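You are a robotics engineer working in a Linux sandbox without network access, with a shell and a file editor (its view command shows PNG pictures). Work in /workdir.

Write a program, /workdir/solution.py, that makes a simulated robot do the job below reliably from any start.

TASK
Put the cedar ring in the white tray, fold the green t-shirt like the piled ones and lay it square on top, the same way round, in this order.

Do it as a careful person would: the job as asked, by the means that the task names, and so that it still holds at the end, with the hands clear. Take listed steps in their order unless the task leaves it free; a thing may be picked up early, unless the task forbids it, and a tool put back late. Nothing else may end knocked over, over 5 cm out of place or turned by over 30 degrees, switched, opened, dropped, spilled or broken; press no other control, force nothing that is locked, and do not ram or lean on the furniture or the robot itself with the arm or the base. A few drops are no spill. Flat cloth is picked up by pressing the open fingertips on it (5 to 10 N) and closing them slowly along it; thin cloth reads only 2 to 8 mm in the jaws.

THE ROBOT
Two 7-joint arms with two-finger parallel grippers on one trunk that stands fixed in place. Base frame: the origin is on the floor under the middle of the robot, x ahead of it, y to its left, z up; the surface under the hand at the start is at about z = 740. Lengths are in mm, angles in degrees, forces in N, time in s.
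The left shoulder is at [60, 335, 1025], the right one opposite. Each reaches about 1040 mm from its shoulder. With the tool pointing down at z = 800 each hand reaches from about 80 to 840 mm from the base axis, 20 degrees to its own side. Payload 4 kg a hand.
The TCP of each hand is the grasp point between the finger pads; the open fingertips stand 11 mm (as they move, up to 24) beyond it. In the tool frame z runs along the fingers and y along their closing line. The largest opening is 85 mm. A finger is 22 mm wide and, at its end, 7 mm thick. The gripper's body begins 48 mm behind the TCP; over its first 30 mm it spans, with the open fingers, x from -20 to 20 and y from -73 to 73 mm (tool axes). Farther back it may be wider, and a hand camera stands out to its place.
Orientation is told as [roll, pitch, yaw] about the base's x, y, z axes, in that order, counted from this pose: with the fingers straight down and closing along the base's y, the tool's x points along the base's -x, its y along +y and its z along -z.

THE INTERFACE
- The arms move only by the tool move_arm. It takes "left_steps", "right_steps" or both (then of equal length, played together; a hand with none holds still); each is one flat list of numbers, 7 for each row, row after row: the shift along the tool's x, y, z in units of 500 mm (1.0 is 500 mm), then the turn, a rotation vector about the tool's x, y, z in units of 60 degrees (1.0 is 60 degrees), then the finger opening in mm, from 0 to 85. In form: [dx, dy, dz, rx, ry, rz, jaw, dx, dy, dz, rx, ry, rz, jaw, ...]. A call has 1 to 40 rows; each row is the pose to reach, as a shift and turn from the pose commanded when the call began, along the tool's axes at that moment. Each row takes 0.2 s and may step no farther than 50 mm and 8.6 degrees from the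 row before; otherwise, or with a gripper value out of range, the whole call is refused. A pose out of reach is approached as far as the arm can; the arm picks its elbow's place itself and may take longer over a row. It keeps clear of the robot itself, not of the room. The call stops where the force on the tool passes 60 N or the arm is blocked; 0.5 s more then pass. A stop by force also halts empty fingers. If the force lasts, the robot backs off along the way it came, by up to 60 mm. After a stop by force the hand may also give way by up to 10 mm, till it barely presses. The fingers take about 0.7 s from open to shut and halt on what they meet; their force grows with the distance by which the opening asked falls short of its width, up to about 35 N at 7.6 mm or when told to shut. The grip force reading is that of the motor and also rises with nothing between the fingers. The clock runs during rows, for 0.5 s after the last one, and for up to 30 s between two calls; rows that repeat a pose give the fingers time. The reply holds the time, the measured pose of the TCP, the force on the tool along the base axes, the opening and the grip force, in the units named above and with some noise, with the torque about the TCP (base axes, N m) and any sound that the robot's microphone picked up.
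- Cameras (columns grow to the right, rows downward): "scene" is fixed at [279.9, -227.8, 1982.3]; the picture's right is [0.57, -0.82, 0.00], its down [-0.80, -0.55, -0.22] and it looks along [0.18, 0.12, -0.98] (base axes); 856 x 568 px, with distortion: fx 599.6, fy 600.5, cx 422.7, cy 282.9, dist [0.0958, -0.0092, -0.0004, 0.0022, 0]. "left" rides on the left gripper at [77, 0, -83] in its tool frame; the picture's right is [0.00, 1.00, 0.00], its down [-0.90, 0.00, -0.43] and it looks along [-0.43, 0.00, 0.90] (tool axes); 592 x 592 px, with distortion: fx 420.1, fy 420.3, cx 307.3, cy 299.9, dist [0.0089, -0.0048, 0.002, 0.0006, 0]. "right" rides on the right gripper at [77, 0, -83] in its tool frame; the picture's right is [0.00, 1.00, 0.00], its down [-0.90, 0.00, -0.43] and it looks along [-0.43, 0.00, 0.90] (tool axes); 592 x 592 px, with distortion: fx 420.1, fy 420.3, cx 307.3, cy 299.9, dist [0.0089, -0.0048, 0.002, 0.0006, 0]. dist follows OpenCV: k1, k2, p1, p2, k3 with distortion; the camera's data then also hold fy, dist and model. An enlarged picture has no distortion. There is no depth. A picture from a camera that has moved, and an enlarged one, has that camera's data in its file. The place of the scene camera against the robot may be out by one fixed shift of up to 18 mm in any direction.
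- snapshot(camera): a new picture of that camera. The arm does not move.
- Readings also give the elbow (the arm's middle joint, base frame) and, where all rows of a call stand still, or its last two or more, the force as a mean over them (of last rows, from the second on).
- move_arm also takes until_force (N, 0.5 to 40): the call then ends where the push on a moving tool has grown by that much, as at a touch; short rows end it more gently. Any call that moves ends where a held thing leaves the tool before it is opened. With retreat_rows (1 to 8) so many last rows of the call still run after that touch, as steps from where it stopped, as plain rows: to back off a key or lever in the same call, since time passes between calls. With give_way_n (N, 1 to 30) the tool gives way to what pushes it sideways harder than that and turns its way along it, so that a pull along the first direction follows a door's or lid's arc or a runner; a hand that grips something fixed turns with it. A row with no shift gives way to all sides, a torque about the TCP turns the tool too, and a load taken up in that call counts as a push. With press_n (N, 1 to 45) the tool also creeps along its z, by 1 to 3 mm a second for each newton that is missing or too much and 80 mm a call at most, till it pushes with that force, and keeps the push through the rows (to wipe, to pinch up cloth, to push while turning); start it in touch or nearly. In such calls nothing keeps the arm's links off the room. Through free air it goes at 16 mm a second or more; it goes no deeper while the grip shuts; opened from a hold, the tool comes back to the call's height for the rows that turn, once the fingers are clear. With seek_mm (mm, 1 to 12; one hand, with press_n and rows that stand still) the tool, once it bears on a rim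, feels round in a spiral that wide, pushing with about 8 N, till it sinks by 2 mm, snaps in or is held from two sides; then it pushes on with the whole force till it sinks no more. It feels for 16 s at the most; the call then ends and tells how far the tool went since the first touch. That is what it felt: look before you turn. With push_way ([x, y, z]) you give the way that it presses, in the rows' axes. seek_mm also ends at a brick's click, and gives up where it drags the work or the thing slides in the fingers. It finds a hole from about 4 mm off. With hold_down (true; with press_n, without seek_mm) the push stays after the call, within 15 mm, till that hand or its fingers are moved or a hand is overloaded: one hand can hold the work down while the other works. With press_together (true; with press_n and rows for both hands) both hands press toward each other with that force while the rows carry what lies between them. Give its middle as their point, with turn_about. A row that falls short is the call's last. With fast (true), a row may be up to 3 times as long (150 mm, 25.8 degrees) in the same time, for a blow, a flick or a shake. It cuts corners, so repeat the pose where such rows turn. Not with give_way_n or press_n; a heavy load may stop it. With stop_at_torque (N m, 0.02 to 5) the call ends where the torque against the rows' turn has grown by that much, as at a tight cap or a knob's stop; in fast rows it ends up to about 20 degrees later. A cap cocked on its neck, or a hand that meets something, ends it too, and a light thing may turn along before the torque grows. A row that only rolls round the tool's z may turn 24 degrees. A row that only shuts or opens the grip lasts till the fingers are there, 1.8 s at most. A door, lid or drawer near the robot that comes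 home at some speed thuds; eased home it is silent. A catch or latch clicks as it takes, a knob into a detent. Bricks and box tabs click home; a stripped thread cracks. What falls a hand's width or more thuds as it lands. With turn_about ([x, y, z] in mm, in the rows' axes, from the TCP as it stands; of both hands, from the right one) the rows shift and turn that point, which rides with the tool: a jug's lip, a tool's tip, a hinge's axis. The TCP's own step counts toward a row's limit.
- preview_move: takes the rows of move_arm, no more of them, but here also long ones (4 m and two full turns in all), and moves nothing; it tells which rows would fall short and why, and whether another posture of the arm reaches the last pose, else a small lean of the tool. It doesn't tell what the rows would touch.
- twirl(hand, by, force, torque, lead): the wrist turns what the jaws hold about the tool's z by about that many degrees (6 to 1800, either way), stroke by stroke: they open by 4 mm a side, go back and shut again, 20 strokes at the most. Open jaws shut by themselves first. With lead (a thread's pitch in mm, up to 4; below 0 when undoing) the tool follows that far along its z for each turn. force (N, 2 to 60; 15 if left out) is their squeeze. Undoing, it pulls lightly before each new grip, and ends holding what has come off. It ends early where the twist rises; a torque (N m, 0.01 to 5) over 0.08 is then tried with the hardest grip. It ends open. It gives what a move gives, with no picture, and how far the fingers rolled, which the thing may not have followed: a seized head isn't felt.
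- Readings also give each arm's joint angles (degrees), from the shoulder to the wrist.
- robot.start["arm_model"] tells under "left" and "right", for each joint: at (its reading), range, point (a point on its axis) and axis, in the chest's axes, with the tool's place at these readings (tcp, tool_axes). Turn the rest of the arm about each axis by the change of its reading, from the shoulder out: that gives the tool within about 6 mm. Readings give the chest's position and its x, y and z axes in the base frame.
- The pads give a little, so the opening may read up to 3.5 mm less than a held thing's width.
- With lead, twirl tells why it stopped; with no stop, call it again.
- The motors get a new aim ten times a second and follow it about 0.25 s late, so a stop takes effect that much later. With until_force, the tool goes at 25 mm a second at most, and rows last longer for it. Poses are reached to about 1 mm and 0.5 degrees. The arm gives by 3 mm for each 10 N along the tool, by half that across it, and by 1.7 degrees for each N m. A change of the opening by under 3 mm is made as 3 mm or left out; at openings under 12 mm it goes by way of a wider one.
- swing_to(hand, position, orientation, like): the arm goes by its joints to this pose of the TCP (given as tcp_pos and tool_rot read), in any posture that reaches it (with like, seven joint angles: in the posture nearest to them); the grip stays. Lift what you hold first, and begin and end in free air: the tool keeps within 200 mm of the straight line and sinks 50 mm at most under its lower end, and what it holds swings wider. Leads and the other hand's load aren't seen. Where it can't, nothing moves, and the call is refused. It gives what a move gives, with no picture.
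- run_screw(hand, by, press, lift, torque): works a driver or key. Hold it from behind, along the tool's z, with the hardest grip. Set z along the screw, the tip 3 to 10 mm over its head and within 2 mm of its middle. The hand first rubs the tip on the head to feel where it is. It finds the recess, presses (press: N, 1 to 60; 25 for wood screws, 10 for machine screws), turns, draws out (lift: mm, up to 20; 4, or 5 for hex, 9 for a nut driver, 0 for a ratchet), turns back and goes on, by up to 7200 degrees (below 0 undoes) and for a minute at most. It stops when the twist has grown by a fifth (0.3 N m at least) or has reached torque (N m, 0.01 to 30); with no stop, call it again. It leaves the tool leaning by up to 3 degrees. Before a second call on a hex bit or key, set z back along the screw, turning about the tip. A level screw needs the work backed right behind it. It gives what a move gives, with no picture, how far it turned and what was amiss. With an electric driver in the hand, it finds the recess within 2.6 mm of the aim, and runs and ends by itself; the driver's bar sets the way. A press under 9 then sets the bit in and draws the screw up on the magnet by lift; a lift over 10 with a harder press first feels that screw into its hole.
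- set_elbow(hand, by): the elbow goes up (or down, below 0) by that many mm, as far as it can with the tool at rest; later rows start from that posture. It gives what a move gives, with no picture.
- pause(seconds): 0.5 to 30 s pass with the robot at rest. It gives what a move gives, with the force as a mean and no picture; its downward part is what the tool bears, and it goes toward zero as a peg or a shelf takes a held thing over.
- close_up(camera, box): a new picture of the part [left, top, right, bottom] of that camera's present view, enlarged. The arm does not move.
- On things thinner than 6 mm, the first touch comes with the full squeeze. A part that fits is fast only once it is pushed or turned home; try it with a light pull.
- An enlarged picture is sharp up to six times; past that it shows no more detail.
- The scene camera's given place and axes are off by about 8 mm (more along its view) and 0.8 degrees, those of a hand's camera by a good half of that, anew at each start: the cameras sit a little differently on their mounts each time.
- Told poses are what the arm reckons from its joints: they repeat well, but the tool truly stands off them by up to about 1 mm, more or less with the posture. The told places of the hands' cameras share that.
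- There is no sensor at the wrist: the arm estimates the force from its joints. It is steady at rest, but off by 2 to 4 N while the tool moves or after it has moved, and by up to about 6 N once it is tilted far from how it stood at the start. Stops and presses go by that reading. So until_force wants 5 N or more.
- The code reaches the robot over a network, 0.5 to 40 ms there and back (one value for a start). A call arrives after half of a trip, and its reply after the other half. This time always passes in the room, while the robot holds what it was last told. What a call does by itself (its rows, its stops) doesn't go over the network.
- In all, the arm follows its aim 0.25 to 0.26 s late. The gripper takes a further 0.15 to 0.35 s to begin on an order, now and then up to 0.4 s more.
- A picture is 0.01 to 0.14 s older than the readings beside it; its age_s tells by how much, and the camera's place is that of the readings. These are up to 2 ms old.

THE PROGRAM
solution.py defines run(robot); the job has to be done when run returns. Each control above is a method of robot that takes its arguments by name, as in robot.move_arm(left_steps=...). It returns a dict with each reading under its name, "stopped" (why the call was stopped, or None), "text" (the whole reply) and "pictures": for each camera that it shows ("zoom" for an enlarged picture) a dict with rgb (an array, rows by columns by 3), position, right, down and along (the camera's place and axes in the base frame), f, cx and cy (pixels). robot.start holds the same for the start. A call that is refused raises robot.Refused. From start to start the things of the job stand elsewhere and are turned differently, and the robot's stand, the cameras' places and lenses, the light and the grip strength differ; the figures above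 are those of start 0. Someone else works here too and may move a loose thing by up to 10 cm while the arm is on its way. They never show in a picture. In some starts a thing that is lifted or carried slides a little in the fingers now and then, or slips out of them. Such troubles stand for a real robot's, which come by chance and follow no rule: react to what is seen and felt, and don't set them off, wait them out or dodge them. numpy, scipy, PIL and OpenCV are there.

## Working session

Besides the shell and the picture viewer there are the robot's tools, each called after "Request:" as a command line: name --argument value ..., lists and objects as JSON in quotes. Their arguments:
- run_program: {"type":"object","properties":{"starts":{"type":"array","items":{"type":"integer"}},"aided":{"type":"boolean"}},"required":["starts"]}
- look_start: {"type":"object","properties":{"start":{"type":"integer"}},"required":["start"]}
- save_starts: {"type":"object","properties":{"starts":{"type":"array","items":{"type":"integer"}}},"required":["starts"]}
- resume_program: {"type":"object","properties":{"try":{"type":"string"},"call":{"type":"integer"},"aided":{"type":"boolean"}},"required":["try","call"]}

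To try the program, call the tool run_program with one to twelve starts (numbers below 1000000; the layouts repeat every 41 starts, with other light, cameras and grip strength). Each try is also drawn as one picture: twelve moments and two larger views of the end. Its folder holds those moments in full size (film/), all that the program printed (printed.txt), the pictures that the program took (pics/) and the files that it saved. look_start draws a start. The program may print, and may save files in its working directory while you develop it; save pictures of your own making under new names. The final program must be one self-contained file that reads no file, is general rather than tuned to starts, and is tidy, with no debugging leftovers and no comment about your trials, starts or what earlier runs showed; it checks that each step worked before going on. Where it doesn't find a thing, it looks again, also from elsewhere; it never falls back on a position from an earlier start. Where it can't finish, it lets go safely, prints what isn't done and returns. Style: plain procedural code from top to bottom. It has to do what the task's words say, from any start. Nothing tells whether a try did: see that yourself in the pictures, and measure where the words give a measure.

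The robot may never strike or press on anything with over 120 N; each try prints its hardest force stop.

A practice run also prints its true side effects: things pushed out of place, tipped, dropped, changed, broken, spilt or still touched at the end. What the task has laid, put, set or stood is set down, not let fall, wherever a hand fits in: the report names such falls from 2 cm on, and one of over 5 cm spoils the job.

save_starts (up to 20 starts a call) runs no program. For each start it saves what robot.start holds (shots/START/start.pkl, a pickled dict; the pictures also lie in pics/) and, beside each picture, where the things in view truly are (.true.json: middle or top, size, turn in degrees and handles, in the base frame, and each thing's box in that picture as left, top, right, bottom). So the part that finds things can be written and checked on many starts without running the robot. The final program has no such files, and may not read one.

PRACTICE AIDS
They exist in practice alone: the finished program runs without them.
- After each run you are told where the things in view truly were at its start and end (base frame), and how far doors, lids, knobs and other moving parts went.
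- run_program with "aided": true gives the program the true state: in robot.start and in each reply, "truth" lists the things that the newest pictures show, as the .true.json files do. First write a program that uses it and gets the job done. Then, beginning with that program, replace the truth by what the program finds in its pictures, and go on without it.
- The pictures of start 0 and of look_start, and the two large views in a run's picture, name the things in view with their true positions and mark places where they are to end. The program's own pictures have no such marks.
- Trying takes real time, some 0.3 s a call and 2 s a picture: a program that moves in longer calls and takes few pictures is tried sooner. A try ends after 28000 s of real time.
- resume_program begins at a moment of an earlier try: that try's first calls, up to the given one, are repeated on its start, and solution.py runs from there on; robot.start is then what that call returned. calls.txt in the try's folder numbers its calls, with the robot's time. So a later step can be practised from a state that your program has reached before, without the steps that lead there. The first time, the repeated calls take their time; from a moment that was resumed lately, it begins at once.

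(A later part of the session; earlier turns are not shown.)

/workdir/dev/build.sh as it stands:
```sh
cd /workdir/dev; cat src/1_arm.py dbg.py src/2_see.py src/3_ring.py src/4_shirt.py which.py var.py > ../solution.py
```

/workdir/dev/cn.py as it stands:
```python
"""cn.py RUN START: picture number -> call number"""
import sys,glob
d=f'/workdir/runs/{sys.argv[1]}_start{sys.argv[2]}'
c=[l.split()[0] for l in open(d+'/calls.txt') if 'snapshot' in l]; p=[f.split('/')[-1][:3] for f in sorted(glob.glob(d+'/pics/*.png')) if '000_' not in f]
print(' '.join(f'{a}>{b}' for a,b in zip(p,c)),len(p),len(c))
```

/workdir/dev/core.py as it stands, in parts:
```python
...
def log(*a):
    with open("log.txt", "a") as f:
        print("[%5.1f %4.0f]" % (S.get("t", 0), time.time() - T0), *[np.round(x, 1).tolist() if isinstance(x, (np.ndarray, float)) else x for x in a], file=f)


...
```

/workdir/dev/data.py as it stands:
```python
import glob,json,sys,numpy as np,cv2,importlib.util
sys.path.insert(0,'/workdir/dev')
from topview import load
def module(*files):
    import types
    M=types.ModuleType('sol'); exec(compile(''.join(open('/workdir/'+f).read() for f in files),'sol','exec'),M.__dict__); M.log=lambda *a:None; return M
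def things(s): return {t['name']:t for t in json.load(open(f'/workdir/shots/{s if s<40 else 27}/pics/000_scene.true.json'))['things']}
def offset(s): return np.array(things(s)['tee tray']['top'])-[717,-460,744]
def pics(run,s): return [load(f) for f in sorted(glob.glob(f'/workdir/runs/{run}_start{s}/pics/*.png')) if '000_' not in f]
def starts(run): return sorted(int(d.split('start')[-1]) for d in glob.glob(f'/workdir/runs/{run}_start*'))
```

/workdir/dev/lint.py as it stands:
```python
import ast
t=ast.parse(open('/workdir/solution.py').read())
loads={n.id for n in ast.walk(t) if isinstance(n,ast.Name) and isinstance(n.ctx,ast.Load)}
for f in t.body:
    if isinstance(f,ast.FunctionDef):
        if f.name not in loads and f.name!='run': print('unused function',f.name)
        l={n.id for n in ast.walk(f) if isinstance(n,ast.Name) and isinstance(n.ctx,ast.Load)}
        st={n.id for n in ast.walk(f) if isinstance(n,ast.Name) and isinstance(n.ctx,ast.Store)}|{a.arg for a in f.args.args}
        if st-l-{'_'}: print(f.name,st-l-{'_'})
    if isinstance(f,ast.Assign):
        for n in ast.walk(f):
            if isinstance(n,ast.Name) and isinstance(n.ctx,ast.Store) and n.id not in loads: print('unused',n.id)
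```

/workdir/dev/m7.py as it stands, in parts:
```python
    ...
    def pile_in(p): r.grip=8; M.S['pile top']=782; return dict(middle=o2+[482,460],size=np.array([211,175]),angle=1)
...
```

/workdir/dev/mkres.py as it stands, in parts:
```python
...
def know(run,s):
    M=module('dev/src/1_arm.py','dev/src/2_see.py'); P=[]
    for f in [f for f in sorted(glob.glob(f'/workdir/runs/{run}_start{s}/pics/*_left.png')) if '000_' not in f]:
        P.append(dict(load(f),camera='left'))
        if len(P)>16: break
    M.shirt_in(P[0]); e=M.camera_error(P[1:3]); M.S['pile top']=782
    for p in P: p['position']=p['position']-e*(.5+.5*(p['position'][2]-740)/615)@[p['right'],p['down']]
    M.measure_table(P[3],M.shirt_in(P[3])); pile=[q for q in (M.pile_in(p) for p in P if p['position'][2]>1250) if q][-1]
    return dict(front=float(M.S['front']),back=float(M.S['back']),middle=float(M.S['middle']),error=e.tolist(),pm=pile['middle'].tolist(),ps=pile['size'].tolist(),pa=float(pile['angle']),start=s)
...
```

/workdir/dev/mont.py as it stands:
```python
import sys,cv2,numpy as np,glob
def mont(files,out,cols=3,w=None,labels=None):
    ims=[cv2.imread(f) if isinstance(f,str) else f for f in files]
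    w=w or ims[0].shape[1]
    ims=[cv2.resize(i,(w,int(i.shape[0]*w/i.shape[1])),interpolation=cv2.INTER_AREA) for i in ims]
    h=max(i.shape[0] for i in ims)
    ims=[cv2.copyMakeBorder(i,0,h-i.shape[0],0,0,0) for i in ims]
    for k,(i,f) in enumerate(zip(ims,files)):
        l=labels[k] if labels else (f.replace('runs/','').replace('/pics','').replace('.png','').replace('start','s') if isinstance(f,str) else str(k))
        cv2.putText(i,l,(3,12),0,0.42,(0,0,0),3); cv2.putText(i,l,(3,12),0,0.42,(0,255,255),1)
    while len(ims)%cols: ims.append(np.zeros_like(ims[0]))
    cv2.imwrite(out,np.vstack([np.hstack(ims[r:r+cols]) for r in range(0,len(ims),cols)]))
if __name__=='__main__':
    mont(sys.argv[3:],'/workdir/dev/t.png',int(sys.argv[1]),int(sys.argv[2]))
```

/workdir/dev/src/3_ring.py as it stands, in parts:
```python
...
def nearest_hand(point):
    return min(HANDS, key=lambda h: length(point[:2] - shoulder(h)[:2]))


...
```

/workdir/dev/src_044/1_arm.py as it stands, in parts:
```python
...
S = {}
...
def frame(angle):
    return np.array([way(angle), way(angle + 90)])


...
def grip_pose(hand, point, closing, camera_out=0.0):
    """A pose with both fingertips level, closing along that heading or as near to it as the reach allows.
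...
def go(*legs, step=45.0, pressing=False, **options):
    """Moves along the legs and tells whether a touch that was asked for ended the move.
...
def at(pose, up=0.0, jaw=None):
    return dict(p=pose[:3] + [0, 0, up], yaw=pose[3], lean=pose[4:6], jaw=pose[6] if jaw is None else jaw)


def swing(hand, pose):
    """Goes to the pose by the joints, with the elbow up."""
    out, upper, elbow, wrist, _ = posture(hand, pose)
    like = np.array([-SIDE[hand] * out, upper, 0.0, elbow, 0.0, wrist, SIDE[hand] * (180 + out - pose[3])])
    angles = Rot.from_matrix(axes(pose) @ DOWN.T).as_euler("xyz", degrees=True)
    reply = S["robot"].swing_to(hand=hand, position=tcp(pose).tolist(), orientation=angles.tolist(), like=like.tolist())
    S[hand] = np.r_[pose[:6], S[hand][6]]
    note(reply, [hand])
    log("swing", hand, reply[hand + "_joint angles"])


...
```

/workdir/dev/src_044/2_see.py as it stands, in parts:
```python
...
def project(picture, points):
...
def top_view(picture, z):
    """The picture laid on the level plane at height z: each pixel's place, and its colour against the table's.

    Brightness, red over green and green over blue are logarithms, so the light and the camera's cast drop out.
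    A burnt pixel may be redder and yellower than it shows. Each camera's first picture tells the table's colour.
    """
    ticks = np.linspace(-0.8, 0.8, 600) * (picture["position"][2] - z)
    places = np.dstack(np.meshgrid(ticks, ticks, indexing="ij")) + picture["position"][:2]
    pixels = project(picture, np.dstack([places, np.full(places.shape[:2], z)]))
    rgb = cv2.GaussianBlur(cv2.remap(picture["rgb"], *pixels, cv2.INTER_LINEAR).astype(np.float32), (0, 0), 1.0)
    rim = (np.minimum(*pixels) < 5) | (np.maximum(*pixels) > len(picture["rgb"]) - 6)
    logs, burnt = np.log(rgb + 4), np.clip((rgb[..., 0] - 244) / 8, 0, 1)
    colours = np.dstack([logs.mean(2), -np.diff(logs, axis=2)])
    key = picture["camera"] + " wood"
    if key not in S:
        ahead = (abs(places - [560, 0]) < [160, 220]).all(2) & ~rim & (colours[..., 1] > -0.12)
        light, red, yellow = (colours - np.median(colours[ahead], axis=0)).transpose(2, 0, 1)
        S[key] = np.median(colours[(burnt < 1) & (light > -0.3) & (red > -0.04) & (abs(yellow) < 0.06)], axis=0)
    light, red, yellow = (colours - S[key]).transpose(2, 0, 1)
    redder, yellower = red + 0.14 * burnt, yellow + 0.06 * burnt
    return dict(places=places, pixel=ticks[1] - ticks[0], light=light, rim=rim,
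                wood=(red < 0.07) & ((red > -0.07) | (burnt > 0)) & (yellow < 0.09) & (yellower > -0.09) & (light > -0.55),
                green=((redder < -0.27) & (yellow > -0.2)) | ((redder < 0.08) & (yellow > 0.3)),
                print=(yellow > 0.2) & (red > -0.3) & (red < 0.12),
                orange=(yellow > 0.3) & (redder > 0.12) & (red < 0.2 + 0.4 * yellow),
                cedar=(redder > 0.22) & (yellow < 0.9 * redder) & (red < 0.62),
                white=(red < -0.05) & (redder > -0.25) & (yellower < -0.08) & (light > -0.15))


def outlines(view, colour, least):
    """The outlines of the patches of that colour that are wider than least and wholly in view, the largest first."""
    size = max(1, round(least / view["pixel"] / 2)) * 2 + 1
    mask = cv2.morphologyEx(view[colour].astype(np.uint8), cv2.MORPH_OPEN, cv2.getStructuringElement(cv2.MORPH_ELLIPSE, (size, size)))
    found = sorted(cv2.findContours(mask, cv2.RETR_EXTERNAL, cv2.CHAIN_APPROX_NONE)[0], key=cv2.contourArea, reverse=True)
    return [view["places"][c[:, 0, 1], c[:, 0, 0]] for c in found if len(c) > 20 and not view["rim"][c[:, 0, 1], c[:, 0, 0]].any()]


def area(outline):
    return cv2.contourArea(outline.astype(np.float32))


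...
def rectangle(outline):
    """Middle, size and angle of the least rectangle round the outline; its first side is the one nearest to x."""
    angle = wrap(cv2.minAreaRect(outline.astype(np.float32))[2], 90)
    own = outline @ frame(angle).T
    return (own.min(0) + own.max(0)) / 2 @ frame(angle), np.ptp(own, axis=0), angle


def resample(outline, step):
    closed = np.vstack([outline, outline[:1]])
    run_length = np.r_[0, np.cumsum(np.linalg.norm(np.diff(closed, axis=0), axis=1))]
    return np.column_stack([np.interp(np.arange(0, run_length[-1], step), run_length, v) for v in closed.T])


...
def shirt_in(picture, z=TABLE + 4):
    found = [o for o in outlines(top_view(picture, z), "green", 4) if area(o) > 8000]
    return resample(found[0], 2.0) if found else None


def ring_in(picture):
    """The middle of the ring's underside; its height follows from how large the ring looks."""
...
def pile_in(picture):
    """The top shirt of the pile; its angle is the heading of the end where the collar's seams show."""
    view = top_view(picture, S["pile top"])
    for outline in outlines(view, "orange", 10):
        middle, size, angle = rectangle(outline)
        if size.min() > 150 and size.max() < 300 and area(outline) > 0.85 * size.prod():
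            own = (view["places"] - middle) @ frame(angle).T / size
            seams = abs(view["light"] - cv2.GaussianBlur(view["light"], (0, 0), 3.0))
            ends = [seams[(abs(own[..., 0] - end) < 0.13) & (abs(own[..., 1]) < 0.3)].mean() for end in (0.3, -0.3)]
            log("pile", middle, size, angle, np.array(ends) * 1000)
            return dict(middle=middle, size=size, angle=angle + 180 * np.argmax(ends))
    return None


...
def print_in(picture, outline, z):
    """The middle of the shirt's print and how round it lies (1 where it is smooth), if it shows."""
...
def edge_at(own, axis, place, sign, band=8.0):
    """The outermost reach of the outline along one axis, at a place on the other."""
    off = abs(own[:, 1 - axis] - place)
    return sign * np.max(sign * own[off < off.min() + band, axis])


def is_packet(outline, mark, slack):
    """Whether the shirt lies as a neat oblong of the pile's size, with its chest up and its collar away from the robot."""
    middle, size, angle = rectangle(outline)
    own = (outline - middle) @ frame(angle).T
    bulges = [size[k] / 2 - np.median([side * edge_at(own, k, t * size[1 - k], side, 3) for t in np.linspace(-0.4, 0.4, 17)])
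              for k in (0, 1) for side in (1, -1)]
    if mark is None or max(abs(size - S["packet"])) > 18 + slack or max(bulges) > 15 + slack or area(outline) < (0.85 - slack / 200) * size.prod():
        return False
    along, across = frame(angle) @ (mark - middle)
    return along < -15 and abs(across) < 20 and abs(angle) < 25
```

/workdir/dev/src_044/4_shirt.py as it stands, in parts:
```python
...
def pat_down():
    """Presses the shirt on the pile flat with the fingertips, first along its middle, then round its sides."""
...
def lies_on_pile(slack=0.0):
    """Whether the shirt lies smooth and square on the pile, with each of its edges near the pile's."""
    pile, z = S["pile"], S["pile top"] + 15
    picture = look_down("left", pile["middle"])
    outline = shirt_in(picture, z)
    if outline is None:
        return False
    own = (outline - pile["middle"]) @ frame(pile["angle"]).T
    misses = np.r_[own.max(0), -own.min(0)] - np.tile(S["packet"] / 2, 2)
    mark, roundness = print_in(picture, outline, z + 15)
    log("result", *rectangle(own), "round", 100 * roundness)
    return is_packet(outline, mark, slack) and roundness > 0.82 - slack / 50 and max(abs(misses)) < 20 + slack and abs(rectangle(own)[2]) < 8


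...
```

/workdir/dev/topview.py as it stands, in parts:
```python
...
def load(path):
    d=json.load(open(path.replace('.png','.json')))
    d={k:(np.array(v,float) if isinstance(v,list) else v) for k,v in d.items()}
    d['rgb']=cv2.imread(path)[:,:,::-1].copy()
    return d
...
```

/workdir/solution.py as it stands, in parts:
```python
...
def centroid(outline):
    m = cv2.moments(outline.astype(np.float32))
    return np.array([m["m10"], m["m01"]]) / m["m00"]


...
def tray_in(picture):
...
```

View /workdir/dev/t.png

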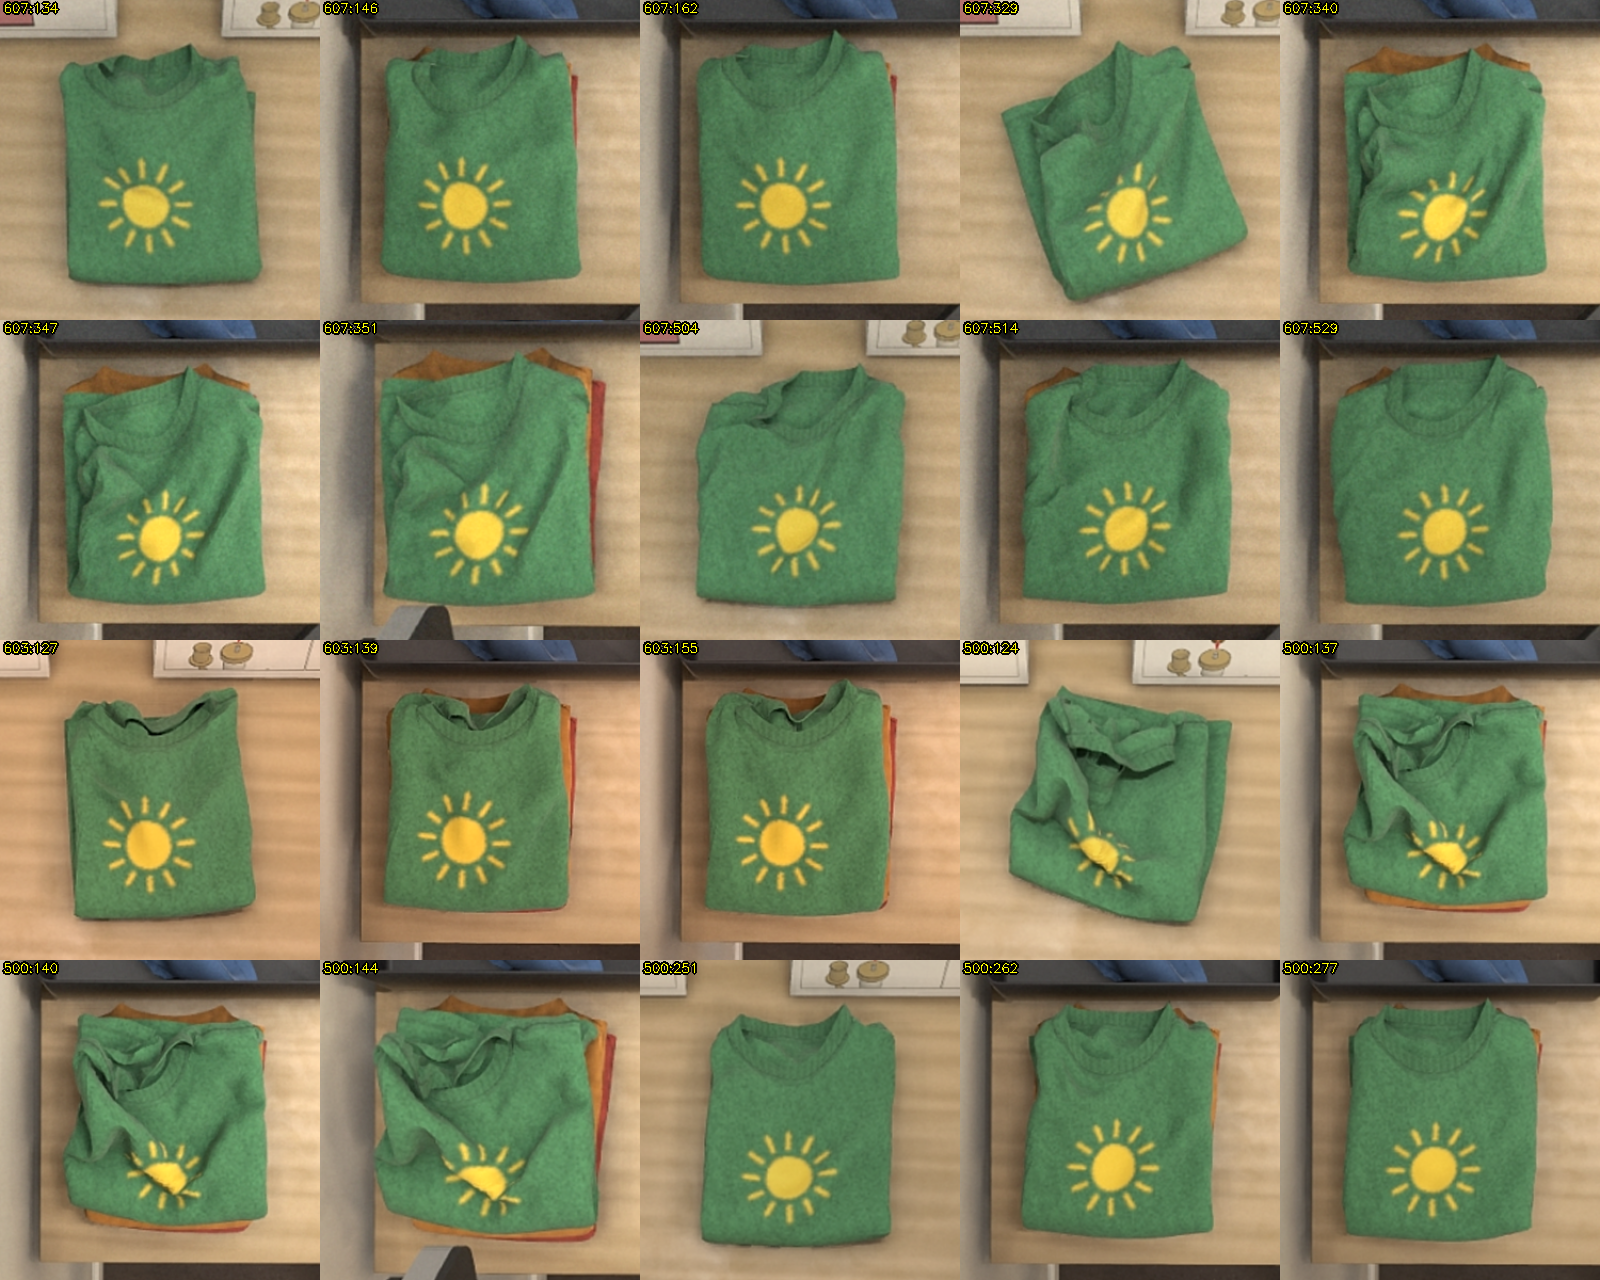

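```bash
cd /workdir/dev; cat mkres.py; cat j2.py; python cn.py 045 603 | tr ' ' '\n' | grep -E '^12[0-9]>'; cat > st.py <<'E'
from data import *
from multiprocessing import Pool
def one(job):
    run,s=job; M=module('dev/src/1_arm.py','dev/src/2_see.py'); off=offset(s%41); M.S['pile top']=782
    F=[f for f in sorted(glob.glob(f'/workdir/runs/{run}_start{s}/pics/*_left.png')) if '000_' not in f]
    p=load(F[0]); p['camera']='left'; M.top_view(p,744); out=[]
    J=[json.load(open(f[:-4]+'.json'))['position'] for f in F]
    def meas(o):
        mid,sz,an=M.rectangle(o); ow=(o-mid)@M.frame(an).T
        return sz[0]/2-np.median([M.edge_at(ow,0,t*sz[1],1,3) for t in np.linspace(-.4,.4,17)]), sz[0]/2-min(M.edge_at(ow,0,a,1,3) for a in (-20,-10,0,10,20))
    p=load(F[-1]); p['camera']='left'; o=M.shirt_in(p,797)
    if o is None: return run,s,None
    k=max(i for i,j in enumerate(J) if j[1]-off[1]<350 and j[2]>1250)
    t=load(F[k]); t['camera']='left'; ot=M.shirt_in(t)
    q=load(F[k+1]); q['camera']='left'; op=M.outlines(M.top_view(q,782),'orange',10)
    if ot is None or not op: return run,s,None
    return run,s,np.round([*meas(ot),*meas(o),100*M.print_in(p,o,812)[1],*meas(M.resample(op[0],2.))]).astype(int).tolist()
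R=Pool(6).map(one,[(r,s) for r in ('036','041','044','045') for s in starts(r)])
print('table bulge,notch | pile bulge,notch,round | orange bulge,notch')
print('; '.join(f'{s} {v}' for r,s,v in R))
E
python st.py
```

```text
"""mkres.py RUN_START:CALL,... FILE -> solution.py that resumes any of those moments and runs job() from FILE"""
import subprocess,pickle,os
from data import *
def know(run,s):
    M=module('dev/src/1_arm.py','dev/src/2_see.py'); P=[]
    for f in [f for f in sorted(glob.glob(f'/workdir/runs/{run}_start{s}/pics/*_left.png')) if '000_' not in f]:
        P.append(dict(load(f),camera='left'))
        if len(P)>16: break
    M.shirt_in(P[0]); e=M.camera_error(P[1:3]); M.S['pile top']=782
    for p in P: p['position']=p['position']-e*(.5+.5*(p['position'][2]-740)/615)@[p['right'],p['down']]
    M.measure_table(P[3],M.shirt_in(P[3])); pile=[q for q in (M.pile_in(p) for p in P if p['position'][2]>1250) if q][-1]
    return dict(front=float(M.S['front']),back=float(M.S['back']),middle=float(M.S['middle']),error=e.tolist(),pm=pile['middle'].tolist(),ps=pile['size'].tolist(),pa=float(pile['angle']),start=s)
K={}
for item in sys.argv[1].split(','):
    name,call=item.split(':'); run,s=name.split('_')
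    t=float([l for l in open(f'/workdir/runs/{run}_start{s}/calls.txt') if l.split()[0]==call][0].split()[1])
    K[t]=know(run,int(s))
subprocess.run(['sh','/workdir/dev/build.sh'])
open('/workdir/solution.py','a').write(f'''

KNOW = {K!r}


def peek():
    log_truth(S["robot"].snapshot(camera="scene"))


def run(robot):
    S.clear()
    S.update({{h: np.array([0, 0, 0, 180.0, 0, 0, 85.0]) for h in HANDS}}, robot=robot, setbacks=0)
    note(robot.start, HANDS)
    variant(robot)
    k = KNOW[min(KNOW, key=lambda t: abs(t - robot.start["t"]))]
    S.update({{"front": k["front"], "back": k["back"], "middle": k["middle"], "left error": np.array(k["error"]), "pile top": 782.0, "start": k["start"]}})
    S["pile"] = dict(middle=np.array(k["pm"]), size=np.array(k["ps"]), angle=k["pa"])
    S["packet"] = S["pile"]["size"] + [12, 10]
    for h in HANDS:
        S[h][6] = min(opening(h), 85)
    try:
        job()
    except Trouble as trouble:
        log("trouble", trouble)


'''+open(sys.argv[2]).read()); print(K)
def job():
    S["spot"] = np.array([S["front"] + 85, -20.0])
    back_off()
    for xy, grip in (((667, -356), (0, 90)), ((660, -280), (0, 90)), ((600, -440), (90, 0)), ((635, -360), (0, 90))):
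        ring = find("ring", ring_in, -440)
        take_ring("right", ring, grip)
        set_ring_down("right", [xy], TABLE + 72, grip)
        log("placed", xy)
        put_ring_in_tray()
    log("done")
127>98
129>100
table bulge,notch | pile bulge,notch,round | orange bulge,notch
300 [10, 13, 14, 20, 93, 8, 9]; 301 [13, 30, 11, 14, 94, 7, 9]; 302 [14, 23, 4, 4, 97, 8, 10]; 303 [7, 7, 6, 4, 95, 7, 10]; 304 [10, 13, 9, 10, 94, 6, 8]; 305 [14, 24, 10, 13, 99, 8, 10]; 306 None; 307 [5, 11, 8, 10, 94, 7, 9]; 308 [8, 25, 6, 8, 96, 7, 10]; 309 [12, 16, 10, 13, 94, 8, 10]; 310 [6, 9, 9, 11, 96, 7, 10]; 311 [5, 7, 8, 8, 97, 7, 11]; 306 [9, 11, 7, 7, 99, 7, 10]; 401 [9, 30, 14, 15, 91, 8, 10]; 406 [12, 16, 7, 7, 93, 8, 10]; 409 [9, 29, 7, 7, 98, 7, 10]; 411 [7, 8, 2, 3, 94, 8, 11]; 413 [6, 8, 12, 12, 99, 8, 11]; 416 [8, 16, 10, 11, 94, 7, 10]; 425 [8, 13, 6, 6, 93, 8, 10]; 427 [6, 19, 9, 11, 97, 8, 9]; 431 [4, 4, 9, 13, 73, 8, 11]; 434 [15, 20, 12, 16, 92, 7, 10]; 437 [10, 12, 13, 15, 95, 6, 10]; 500 [15, 21, 10, 11, 95, 8, 10]; 501 [12, 23, 9, 15, 94, 7, 9]; 502 [11, 18, 12, 14, 98, 8, 10]; 503 [7, 7, 9, 9, 97, 8, 10]; 504 [10, 20, 8, 10, 98, 7, 11]; 505 [13, 19, 10, 11, 93, 7, 10]; 506 [13, 26, 10, 14, 97, 7, 10]; 507 [10, 15, 10, 12, 96, 7, 10]; 508 [7, 10, 4, 4, 97, 8, 10]; 509 [3, 20, 11, 11, 93, 7, 9]; 510 [22, 27, 7, 7, 92, 7, 9]; 511 None; 511 [20, 26, 10, 12, 98, 8, 10]; 600 [10, 14, 11, 19, 98, 7, 9]; 601 [16, 25, 10, 13, 92, 8, 10]; 602 [9, 13, 8, 9, 88, 7, 11]; 603 [5, 23, 13, 33, 93, 8, 10]; 604 [8, 15, 8, 11, 97, 7, 9]; 605 [6, 6, 5, 6, 95, 7, 11]; 606 [13, 20, 10, 12, 94, 9, 11]; 607 [11, 16, 4, 5, 92, 8, 11]; 608 [13, 19, 12, 13, 96, 7, 9]; 615 [10, 12, 7, 9, 95, 7, 11]; 621 [9, 14, 7, 7, 95, 8, 9]
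```

```bash
cd /workdir/dev; python cn.py 045 603 | tr ' ' '\n' | grep -E '^1[345][0-9]>' | tr '\n' ' '; P=../runs/045_start621/pics; ls $P | grep png | sed -n 8,26p | tr '\n' ' '; python mont.py 6 290 $(ls $P/*.png | sed -n 9,20p) $(ls ../runs/045_start604/pics/*.png | sed -n 9,14p)
```

```text
139>108 155>122 015_right.png 017_left.png 021_left.png 024_left.png 028_left.png 032_left.png 036_left.png 039_left.png 043_left.png 055_left.png 057_right.png 061_right.png 074_right.png 076_right.png 080_left.png 087_left.png 089_left.png 101_left.png 112_left.png 
```

View /workdir/dev/t.png

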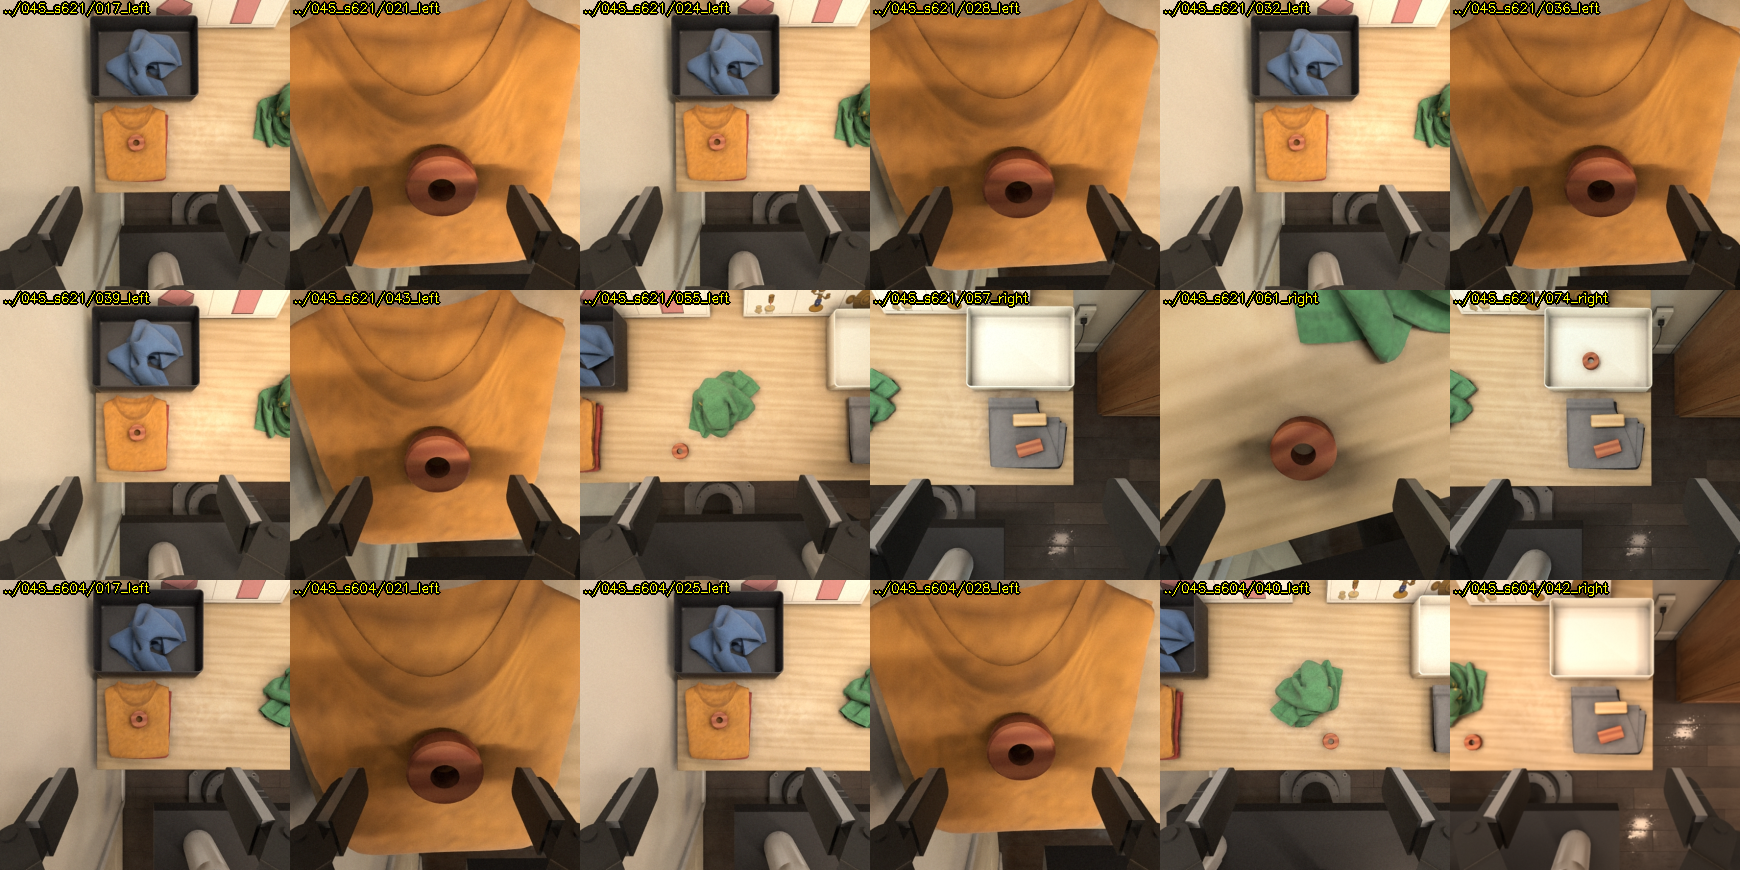

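```bash
cd /workdir/dev; cat > rg.py <<'E'
from data import *
from multiprocessing import Pool
def one(job):
    run,s=job; M=module('dev/src/1_arm.py','dev/src/2_see.py'); off=offset(s%41); M.S.update(front=330+off[0],back=833+off[0]); out=[]
    F=[f for f in sorted(glob.glob(f'/workdir/runs/{run}_start{s}/pics/*t.png')) if '000_' not in f][:24]
    for f in F:
        cam=f.split('_')[-1][:-4]; z=json.load(open(f[:-4]+'.json'))['position'][2]
        if z>1250 and cam+' wood' in M.S: continue
        p=dict(load(f),camera=cam); v=M.top_view(p,740)
        if z>1250: continue
        r=M.ring_in(p); d=[]
        for o in M.outlines(v,'cedar',6)[:1]:
            n,w=sorted(cv2.minAreaRect(o.astype(np.float32))[1]); d=[round(w/n,2),round(M.area(o)/n/w,2),round(z+(740-z)*48/n)]
        out.append((s,f.split('/')[-1][:5],round(z),d,None if r is None else (r-off).round().astype(int).tolist()))
    return out
R=sum(Pool(6).map(one,[(r,s) for r in sys.argv[1].split(',') for s in starts(r)]),[])
print(len(R),'close pictures')
for r in R:
    if r[4] is None: print('MISS',r)
A=np.array([r[3] for r in R if r[4] is not None]); print('ratio',A[:,0].min(),A[:,0].max(),'fill',A[:,1].min(),A[:,1].max())
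L=np.array([[r[2]]+r[4] for r in R if r[4] is not None and r[4][1]>400]); print('on pile: camera z, x, y, z',L.min(0),L.mean(0).round(),L.max(0))
E
python rg.py 041,044,045
```

```text
79 close pictures
MISS (507, '038_r', 898, [1.37, 0.74, 682], None)
MISS (604, '021_l', 896, [1.58, 0.72, 733], None)
MISS (607, '021_l', 935, [4.75, 0.74, -188], None)
MISS (621, '021_l', 894, [1.37, 0.73, 743], None)
MISS (621, '028_l', 895, [1.41, 0.72, 740], None)
MISS (621, '036_l', 895, [1.37, 0.72, 743], None)
ratio 1.0 1.14 fill 0.78 0.84
on pile: camera z, x, y, z [908 429 415 762] [923. 484. 454. 778.] [951 541 484 793]
```

```bash
cd /workdir/dev; cat > rv.py <<'E'
from data import *
from mont import mont
ims=[];ls=[]
for run,s,n in (('044',507,'038_right'),('045',604,'021_left'),('045',607,'021_left'),('045',621,'021_left'),('045',600,'021_left')):
    M=module('dev/src/1_arm.py','dev/src/2_see.py'); cam=n[4:]; d=f'/workdir/runs/{run}_start{s}/pics/'
    M.top_view(dict(load([f for f in sorted(glob.glob(d+f'*{cam}.png')) if '000_' not in f][0]),camera=cam),740)
    p=dict(load(d+n+'.png'),camera=cam); v=M.top_view(p,740)
    rgb=cv2.remap(p['rgb'],*M.project(p,np.dstack([v['places'],np.full((600,600),740)])),cv2.INTER_LINEAR)[...,::-1].copy()
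    m=rgb.copy(); m[v['cedar']]=(255,0,255); ims.append(np.vstack([p['rgb'][...,::-1],cv2.resize(m[::-1,::-1],(592,592))])); ls.append(str(s))
cv2.imwrite('t.png',cv2.resize(np.hstack(ims),None,fx=.55,fy=.55,interpolation=cv2.INTER_AREA))
E
python rv.py
```

```text
(no output)
```

View /workdir/dev/t.png

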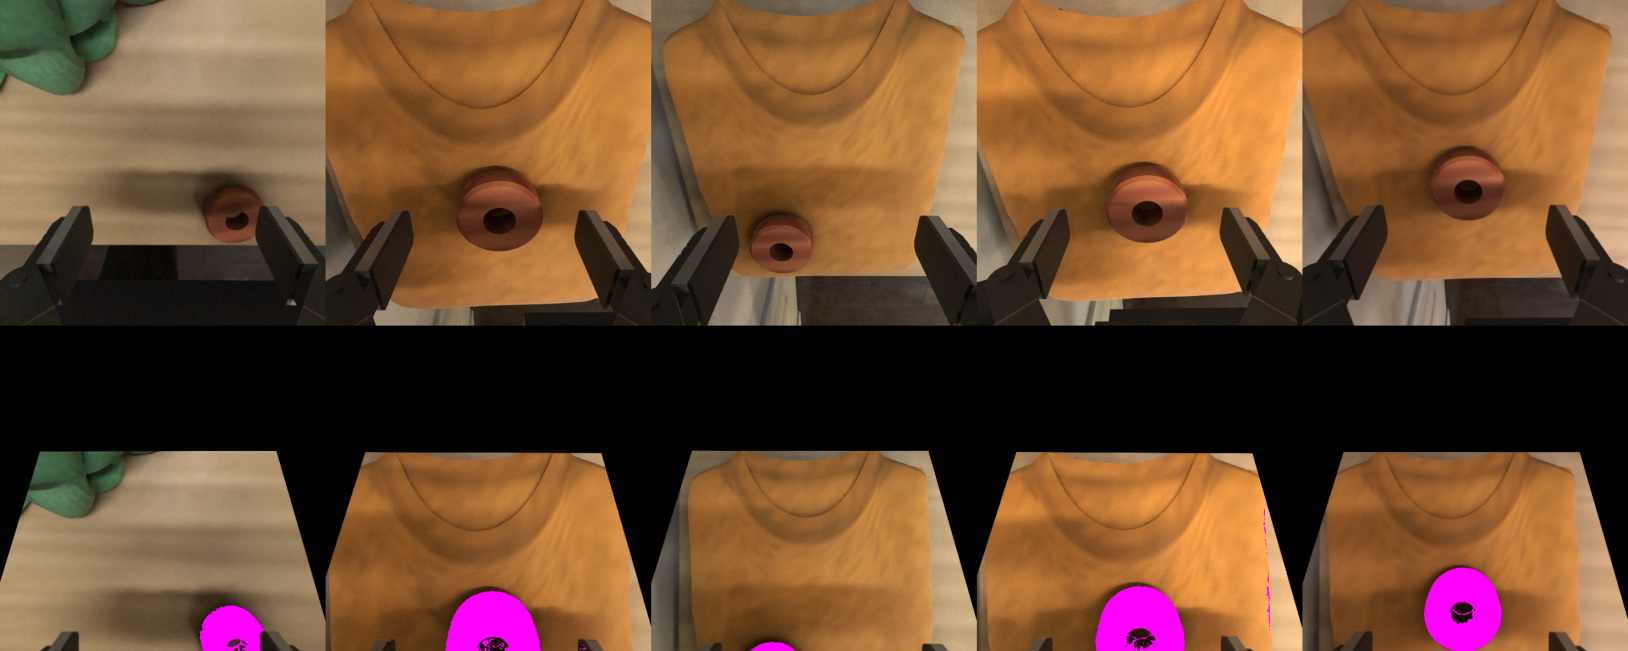

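```bash
cd /workdir/dev; cp -r src src_045; python - <<'E'
p='src/2_see.py'; s=open(p).read()
s=s.replace('''    ticks = np.linspace(-0.8, 0.8, 600) * (picture["position"][2] - z)
    places = np.dstack(np.meshgrid(ticks, ticks, indexing="ij")) + picture["position"][:2]
''','''    eye, along = picture["position"], picture["along"]
    ticks = np.linspace(-0.8, 0.8, 600) * (eye[2] - z)
    places = np.dstack(np.meshgrid(ticks, ticks, indexing="ij")) + eye[:2] + along[:2] * (z - eye[2]) / along[2]
''')
open(p,'w').write(s)
E
sed -i "s/^L=np.array.*/L=np.array([[r[0],r[2]]+r[4]+r[3][:1] for r in R if r[4] is not None and r[4][1]>400]); print('on pile: start, camera z, x, y, z, ratio'); print(L.tolist())\nprint('on table z',sorted(r[4][2] for r in R if r[4] is not None and r[4][1]<400))/" rg.py; python rg.py 041,044,045
```

```text
79 close pictures
ratio 1.0 1.23 fill 0.78 0.8
on pile: start, camera z, x, y, z, ratio
[[306.0, 934.0, 490.0, 453.0, 791.0, 1.08], [401.0, 916.0, 479.0, 455.0, 777.0, 1.1], [406.0, 915.0, 481.0, 451.0, 782.0, 1.11], [409.0, 934.0, 482.0, 459.0, 790.0, 1.09], [411.0, 951.0, 491.0, 440.0, 792.0, 1.06], [413.0, 916.0, 483.0, 459.0, 783.0, 1.08], [416.0, 914.0, 482.0, 456.0, 776.0, 1.09], [425.0, 916.0, 487.0, 451.0, 781.0, 1.0], [427.0, 917.0, 479.0, 454.0, 772.0, 1.09], [431.0, 916.0, 486.0, 459.0, 777.0, 1.08], [434.0, 915.0, 480.0, 457.0, 776.0, 1.12], [437.0, 916.0, 482.0, 456.0, 770.0, 1.09], [500.0, 931.0, 482.0, 450.0, 782.0, 1.08], [501.0, 934.0, 482.0, 461.0, 782.0, 1.09], [502.0, 933.0, 489.0, 457.0, 783.0, 1.07], [503.0, 916.0, 483.0, 456.0, 775.0, 1.09], [504.0, 929.0, 482.0, 457.0, 781.0, 1.06], [505.0, 916.0, 481.0, 456.0, 764.0, 1.1], [506.0, 933.0, 480.0, 455.0, 782.0, 1.09], [507.0, 934.0, 481.0, 457.0, 784.0, 1.1], [508.0, 934.0,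 487.0, 450.0, 782.0, 1.08], [509.0, 917.0, 486.0, 453.0, 783.0, 1.0], [510.0, 934.0, 484.0, 456.0, 777.0, 1.07], [511.0, 933.0, 486.0, 457.0, 785.0, 1.07], [511.0, 933.0, 486.0, 457.0, 785.0, 1.08], [600.0, 917.0, 480.0, 458.0, 774.0, 1.09], [601.0, 916.0, 482.0, 453.0, 772.0, 1.08], [602.0, 918.0, 541.0, 415.0, 777.0, 1.03], [602.0, 934.0, 540.0, 418.0, 778.0, 1.07], [603.0, 914.0, 487.0, 451.0, 778.0, 1.09], [604.0, 896.0, 479.0, 455.0, 777.0, 1.12], [604.0, 915.0, 480.0, 456.0, 776.0, 1.11], [605.0, 915.0, 483.0, 457.0, 778.0, 1.08], [606.0, 930.0, 488.0, 455.0, 783.0, 1.06], [607.0, 935.0, 428.0, 485.0, 787.0, 1.22], [607.0, 931.0, 429.0, 484.0, 787.0, 1.08], [608.0, 917.0, 476.0, 457.0, 780.0, 1.09], [615.0, 916.0, 481.0, 454.0, 778.0, 1.06], [621.0, 894.0, 475.0, 455.0, 769.0, 1.09], [621.0, 895.0, 475.0, 455.0, 769.0, 1.1], [621.0, 895.0, 474.0, 455.0, 768.0, 1.1], [621.0, 908.0, 475.0, 455.0, 769.0, 1.09]]
on table z [740, 740, 740, 740, 740, 740, 740, 740, 740, 740, 740, 740, 740, 740, 740, 740, 740, 740, 740, 740, 740, 740, 741, 741, 741, 741, 741, 741, 742, 742, 742, 743, 744, 744, 746, 747, 752]
```

```bash
cd /workdir/dev; python - <<'E'
p='src/2_see.py'; s=open(p).read()
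old=s[s.index('def is_packet('):]
new='''def is_packet(outline, mark, slack):
    """Whether the shirt lies as a neat oblong of the pile's size, with its chest up and its collar away from the robot.

    The collar's points may stand out a little farther than anything else, as they do on the piled shirts.
    """
    middle, size, angle = rectangle(outline)
    own = (outline - middle) @ frame(angle).T
    bulges = [size[k] / 2 - np.median([side * edge_at(own, k, t * size[1 - k], side, 3) for t in np.linspace(-0.4, 0.4, 17)])
              for k in (0, 1) for side in (1, -1)]
    excess = np.r_[size - S["packet"] - 23, S["packet"] - size - 18, np.subtract(bulges, [20, 15, 15, 15])]
    if mark is None or excess.max() > slack or area(outline) < (0.85 - slack / 200) * size.prod():
        return False
    along, across = frame(angle) @ (mark - middle)
    return along < -15 and abs(across) < 20 and abs(angle) < 25
'''
open(p,'w').write(s.replace(old,new))
p='src/4_shirt.py'; s=open(p).read()
s=s.replace('roundness > 0.82 - slack / 50','roundness > 0.85 - slack / 50')
open(p,'w').write(s)
E
cat > j3.py <<'E'
def job():
    pile = S["pile"]
    hand = nearest_hand(pile["middle"])
    for up in (31, 25, 19):
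        start, end = [grip_pose(hand, np.r_[pile["middle"] + [share * S["packet"][0], 0] @ frame(pile["angle"]), S["pile top"]], 90) for share in (0.2, 0.45)]
        go({hand: at(start, 120)}, {hand: at(start, up + 25)}, {hand: at(start, up), "step": 12}, {hand: at(end, up - 6), "step": 10}, {hand: at(end, 120)})
        log("stroked", up, lies_on_pile())
    pat_down()
    log("patted", lies_on_pile())
E
python mkres.py 045_603:108 j3.py | cut -c1-200
```

```text
{271.7: {'front': 385.55525195708356, 'back': 884.757089441456, 'middle': 82.27363757140753, 'error': [4.851791603151453, -5.197531401741418], 'pm': [534.0964549328336, 560.3526351680384], 'ps': [211.
```

Request:
resume_program --try "045_start603" --call 108

```text
start 603: the program ran to its end; ended at 331 s after 23 calls; force stops 0; side effects: none; picture: runs/046_start603/film.png
truly, at the start (base frame, mm): cedar ring middle [535.0, 555.0, 790.0], turned -81.0 degrees; tee tray top [767.0, -360.0, 744.0], turned -90.0 degrees; green t-shirt middle [612.0, 86.0, 772.0], its own corners (two of the hem, then the upper outer ends) [[691.0, 90.0, 741.0], [619.0, 81.0, 741.0], [563.0, 184.0, 741.0], [667.0, 9.0, 741.0]], the middle of its top edge [528.0, 108.0, 745.0], 20% lying open; folded orange t-shirt middle [536.0, 560.0, 771.0], turned -89.0 degrees; cedar block middle [495.0, -385.0, 779.0], turned -73.0 degrees; folded red t-shirt middle [535.0, 552.0, 750.0], turned -91.0 degrees; folded grey shorts middle [536.0, -382.0, 763.0], turned -89.0 degrees; brush middle [570.0, -385.0, 784.0], turned -88.0 degrees; folded black shorts middle [523.0, -392.0, 747.0], turned -91.0 degrees
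truly, at the end (base frame, mm): cedar ring middle [750.0, -337.0, 752.0], turned -77.0 degrees; tee tray top [767.0, -360.0, 744.0], turned -90.0 degrees; green t-shirt middle [541.0, 563.0, 794.0], its own corners (two of the hem, then the upper outer ends) [[608.0, 569.0, 786.0], [607.0, 554.0, 791.0], [561.0, 550.0, 802.0], [541.0, 565.0, 786.0]], the middle of its top edge [639.0, 564.0, 787.0], 25% lying open; cedar block middle [495.0, -385.0, 779.0], turned -73.0 degrees; brush middle [570.0, -385.0, 784.0], turned -88.0 degrees; folded grey shorts middle [536.0, -382.0, 763.0], turned -89.0 degrees; folded black shorts middle [523.0, -392.0, 747.0], turned -91.0 degrees
```

```bash
cd /workdir/dev; python final.py; cat ../runs/046_start603/log.txt | cut -c1-140; python - <<'E'
from data import *
from mont import mont
M=module('dev/src/1_arm.py','dev/src/2_see.py'); ims=[];ls=[]
for f in ['/workdir/runs/045_start603/pics/139_left.png']+sorted(glob.glob('/workdir/runs/046_start603/pics/*_left.png'))[-4:]:
    p=load(f); t=np.linspace(150,-150,300); G=np.dstack(np.meshgrid(t,t,indexing='ij'))+[536,560]
    ims.append(cv2.remap(p['rgb'],*M.project(p,np.dstack([G,np.full((300,300),800)])),cv2.INTER_CUBIC)[...,::-1].copy()); ls.append(f[-12:-9])
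mont(ims,'t.png',5,340,ls)
E
```

```text
1090 lines
[279.7  599] result [1.8, 3.4] [212.0, 173.2] -0.9 round 94.1
[279.7  599] stroked 31 True
[287.0  615] result [15.7, 1.3] [216.0, 177.2] -0.9 round 95.9
[287.0  615] stroked 25 True
[294.3  638] result [20.6, 0.8] [206.9, 177.1] -0.9 round 96.1
[294.3  638] stroked 19 False
[331.2  799] result [15.9, -0.0] [216.0, 177.3] -0.9 round 96.2
[331.2  799] patted True
```

View /workdir/dev/t.png

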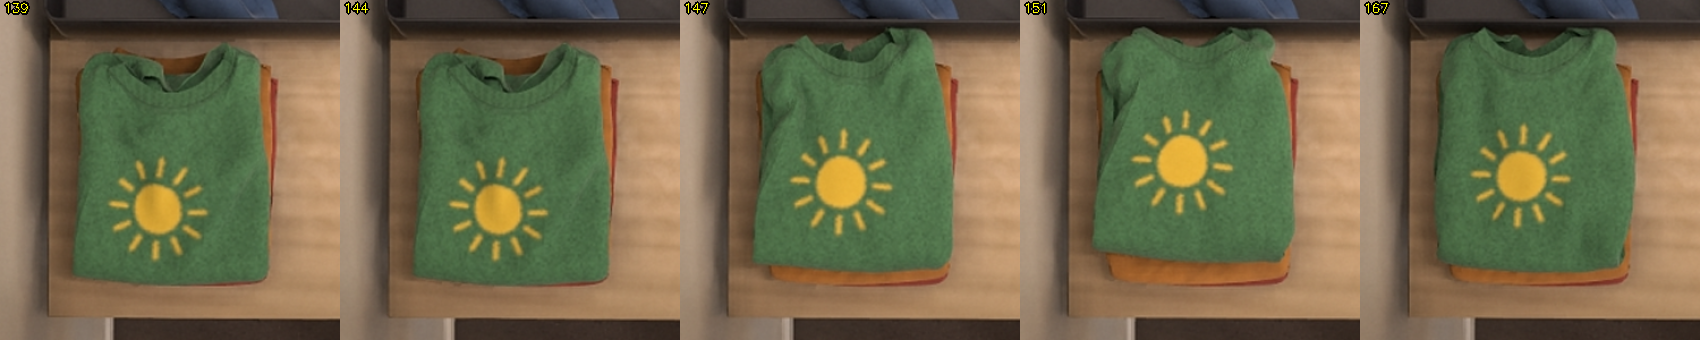

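```bash
cd /workdir/dev; python lint.py; cp ../solution.py final_047.py; cat > reg.py <<'E'
from data import *
from multiprocessing import Pool
def one(job):
    run,s=job; off=offset(s%41); Ms=[module('dev/final_045.py'),module('solution.py')]; out=[]
    for M in Ms: M.S.update({'front':330+off[0],'back':833+off[0],'pile top':782})
    for f in [f for f in sorted(glob.glob(f'/workdir/runs/{run}_start{s}/pics/*t.png')) if '000_' not in f][:26]:
        p=dict(load(f),camera=f.split('_')[-1][:-4])
        if p['position'][2]<1250: continue
        r=[]
        for M in Ms:
            o=M.shirt_in(p); t=M.tray_in(p); q=M.pile_in(p); g=M.ring_in(p)
            r.append([None if o is None else M.centroid(o),t and t['middle'],q and np.r_[q['middle'],q['size'],q['angle']],None if g is None else g[:2]])
        for k,(a,b) in enumerate(zip(*r)):
            if (a is None)!=(b is None) or (a is not None and abs(a-b).max()>4): out.append((s,f[-12:-4],k,a if a is None else a.round(),b if b is None else b.round()))
    return out
for r in sum(Pool(6).map(one,[('045',s) for s in (511,600,602,603,604,621)]),[]): print(r)
E
timeout 60 python reg.py; python m7.py 3 8; grep -nE "log\(|brief\(|accept|variant|peek" ../solution.py
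```

```text
(602, '15_right', 1, array([ 771., -415.]), array([ 771., -420.]))
3 [-100.  100.    0.]
  time 307 115
8 [ 50. 150.   0.]
  time 304 114
351:    logs, burnt = np.log(rgb + 4), np.clip((rgb[..., 0] - 244) / 8, 0, 1)
```

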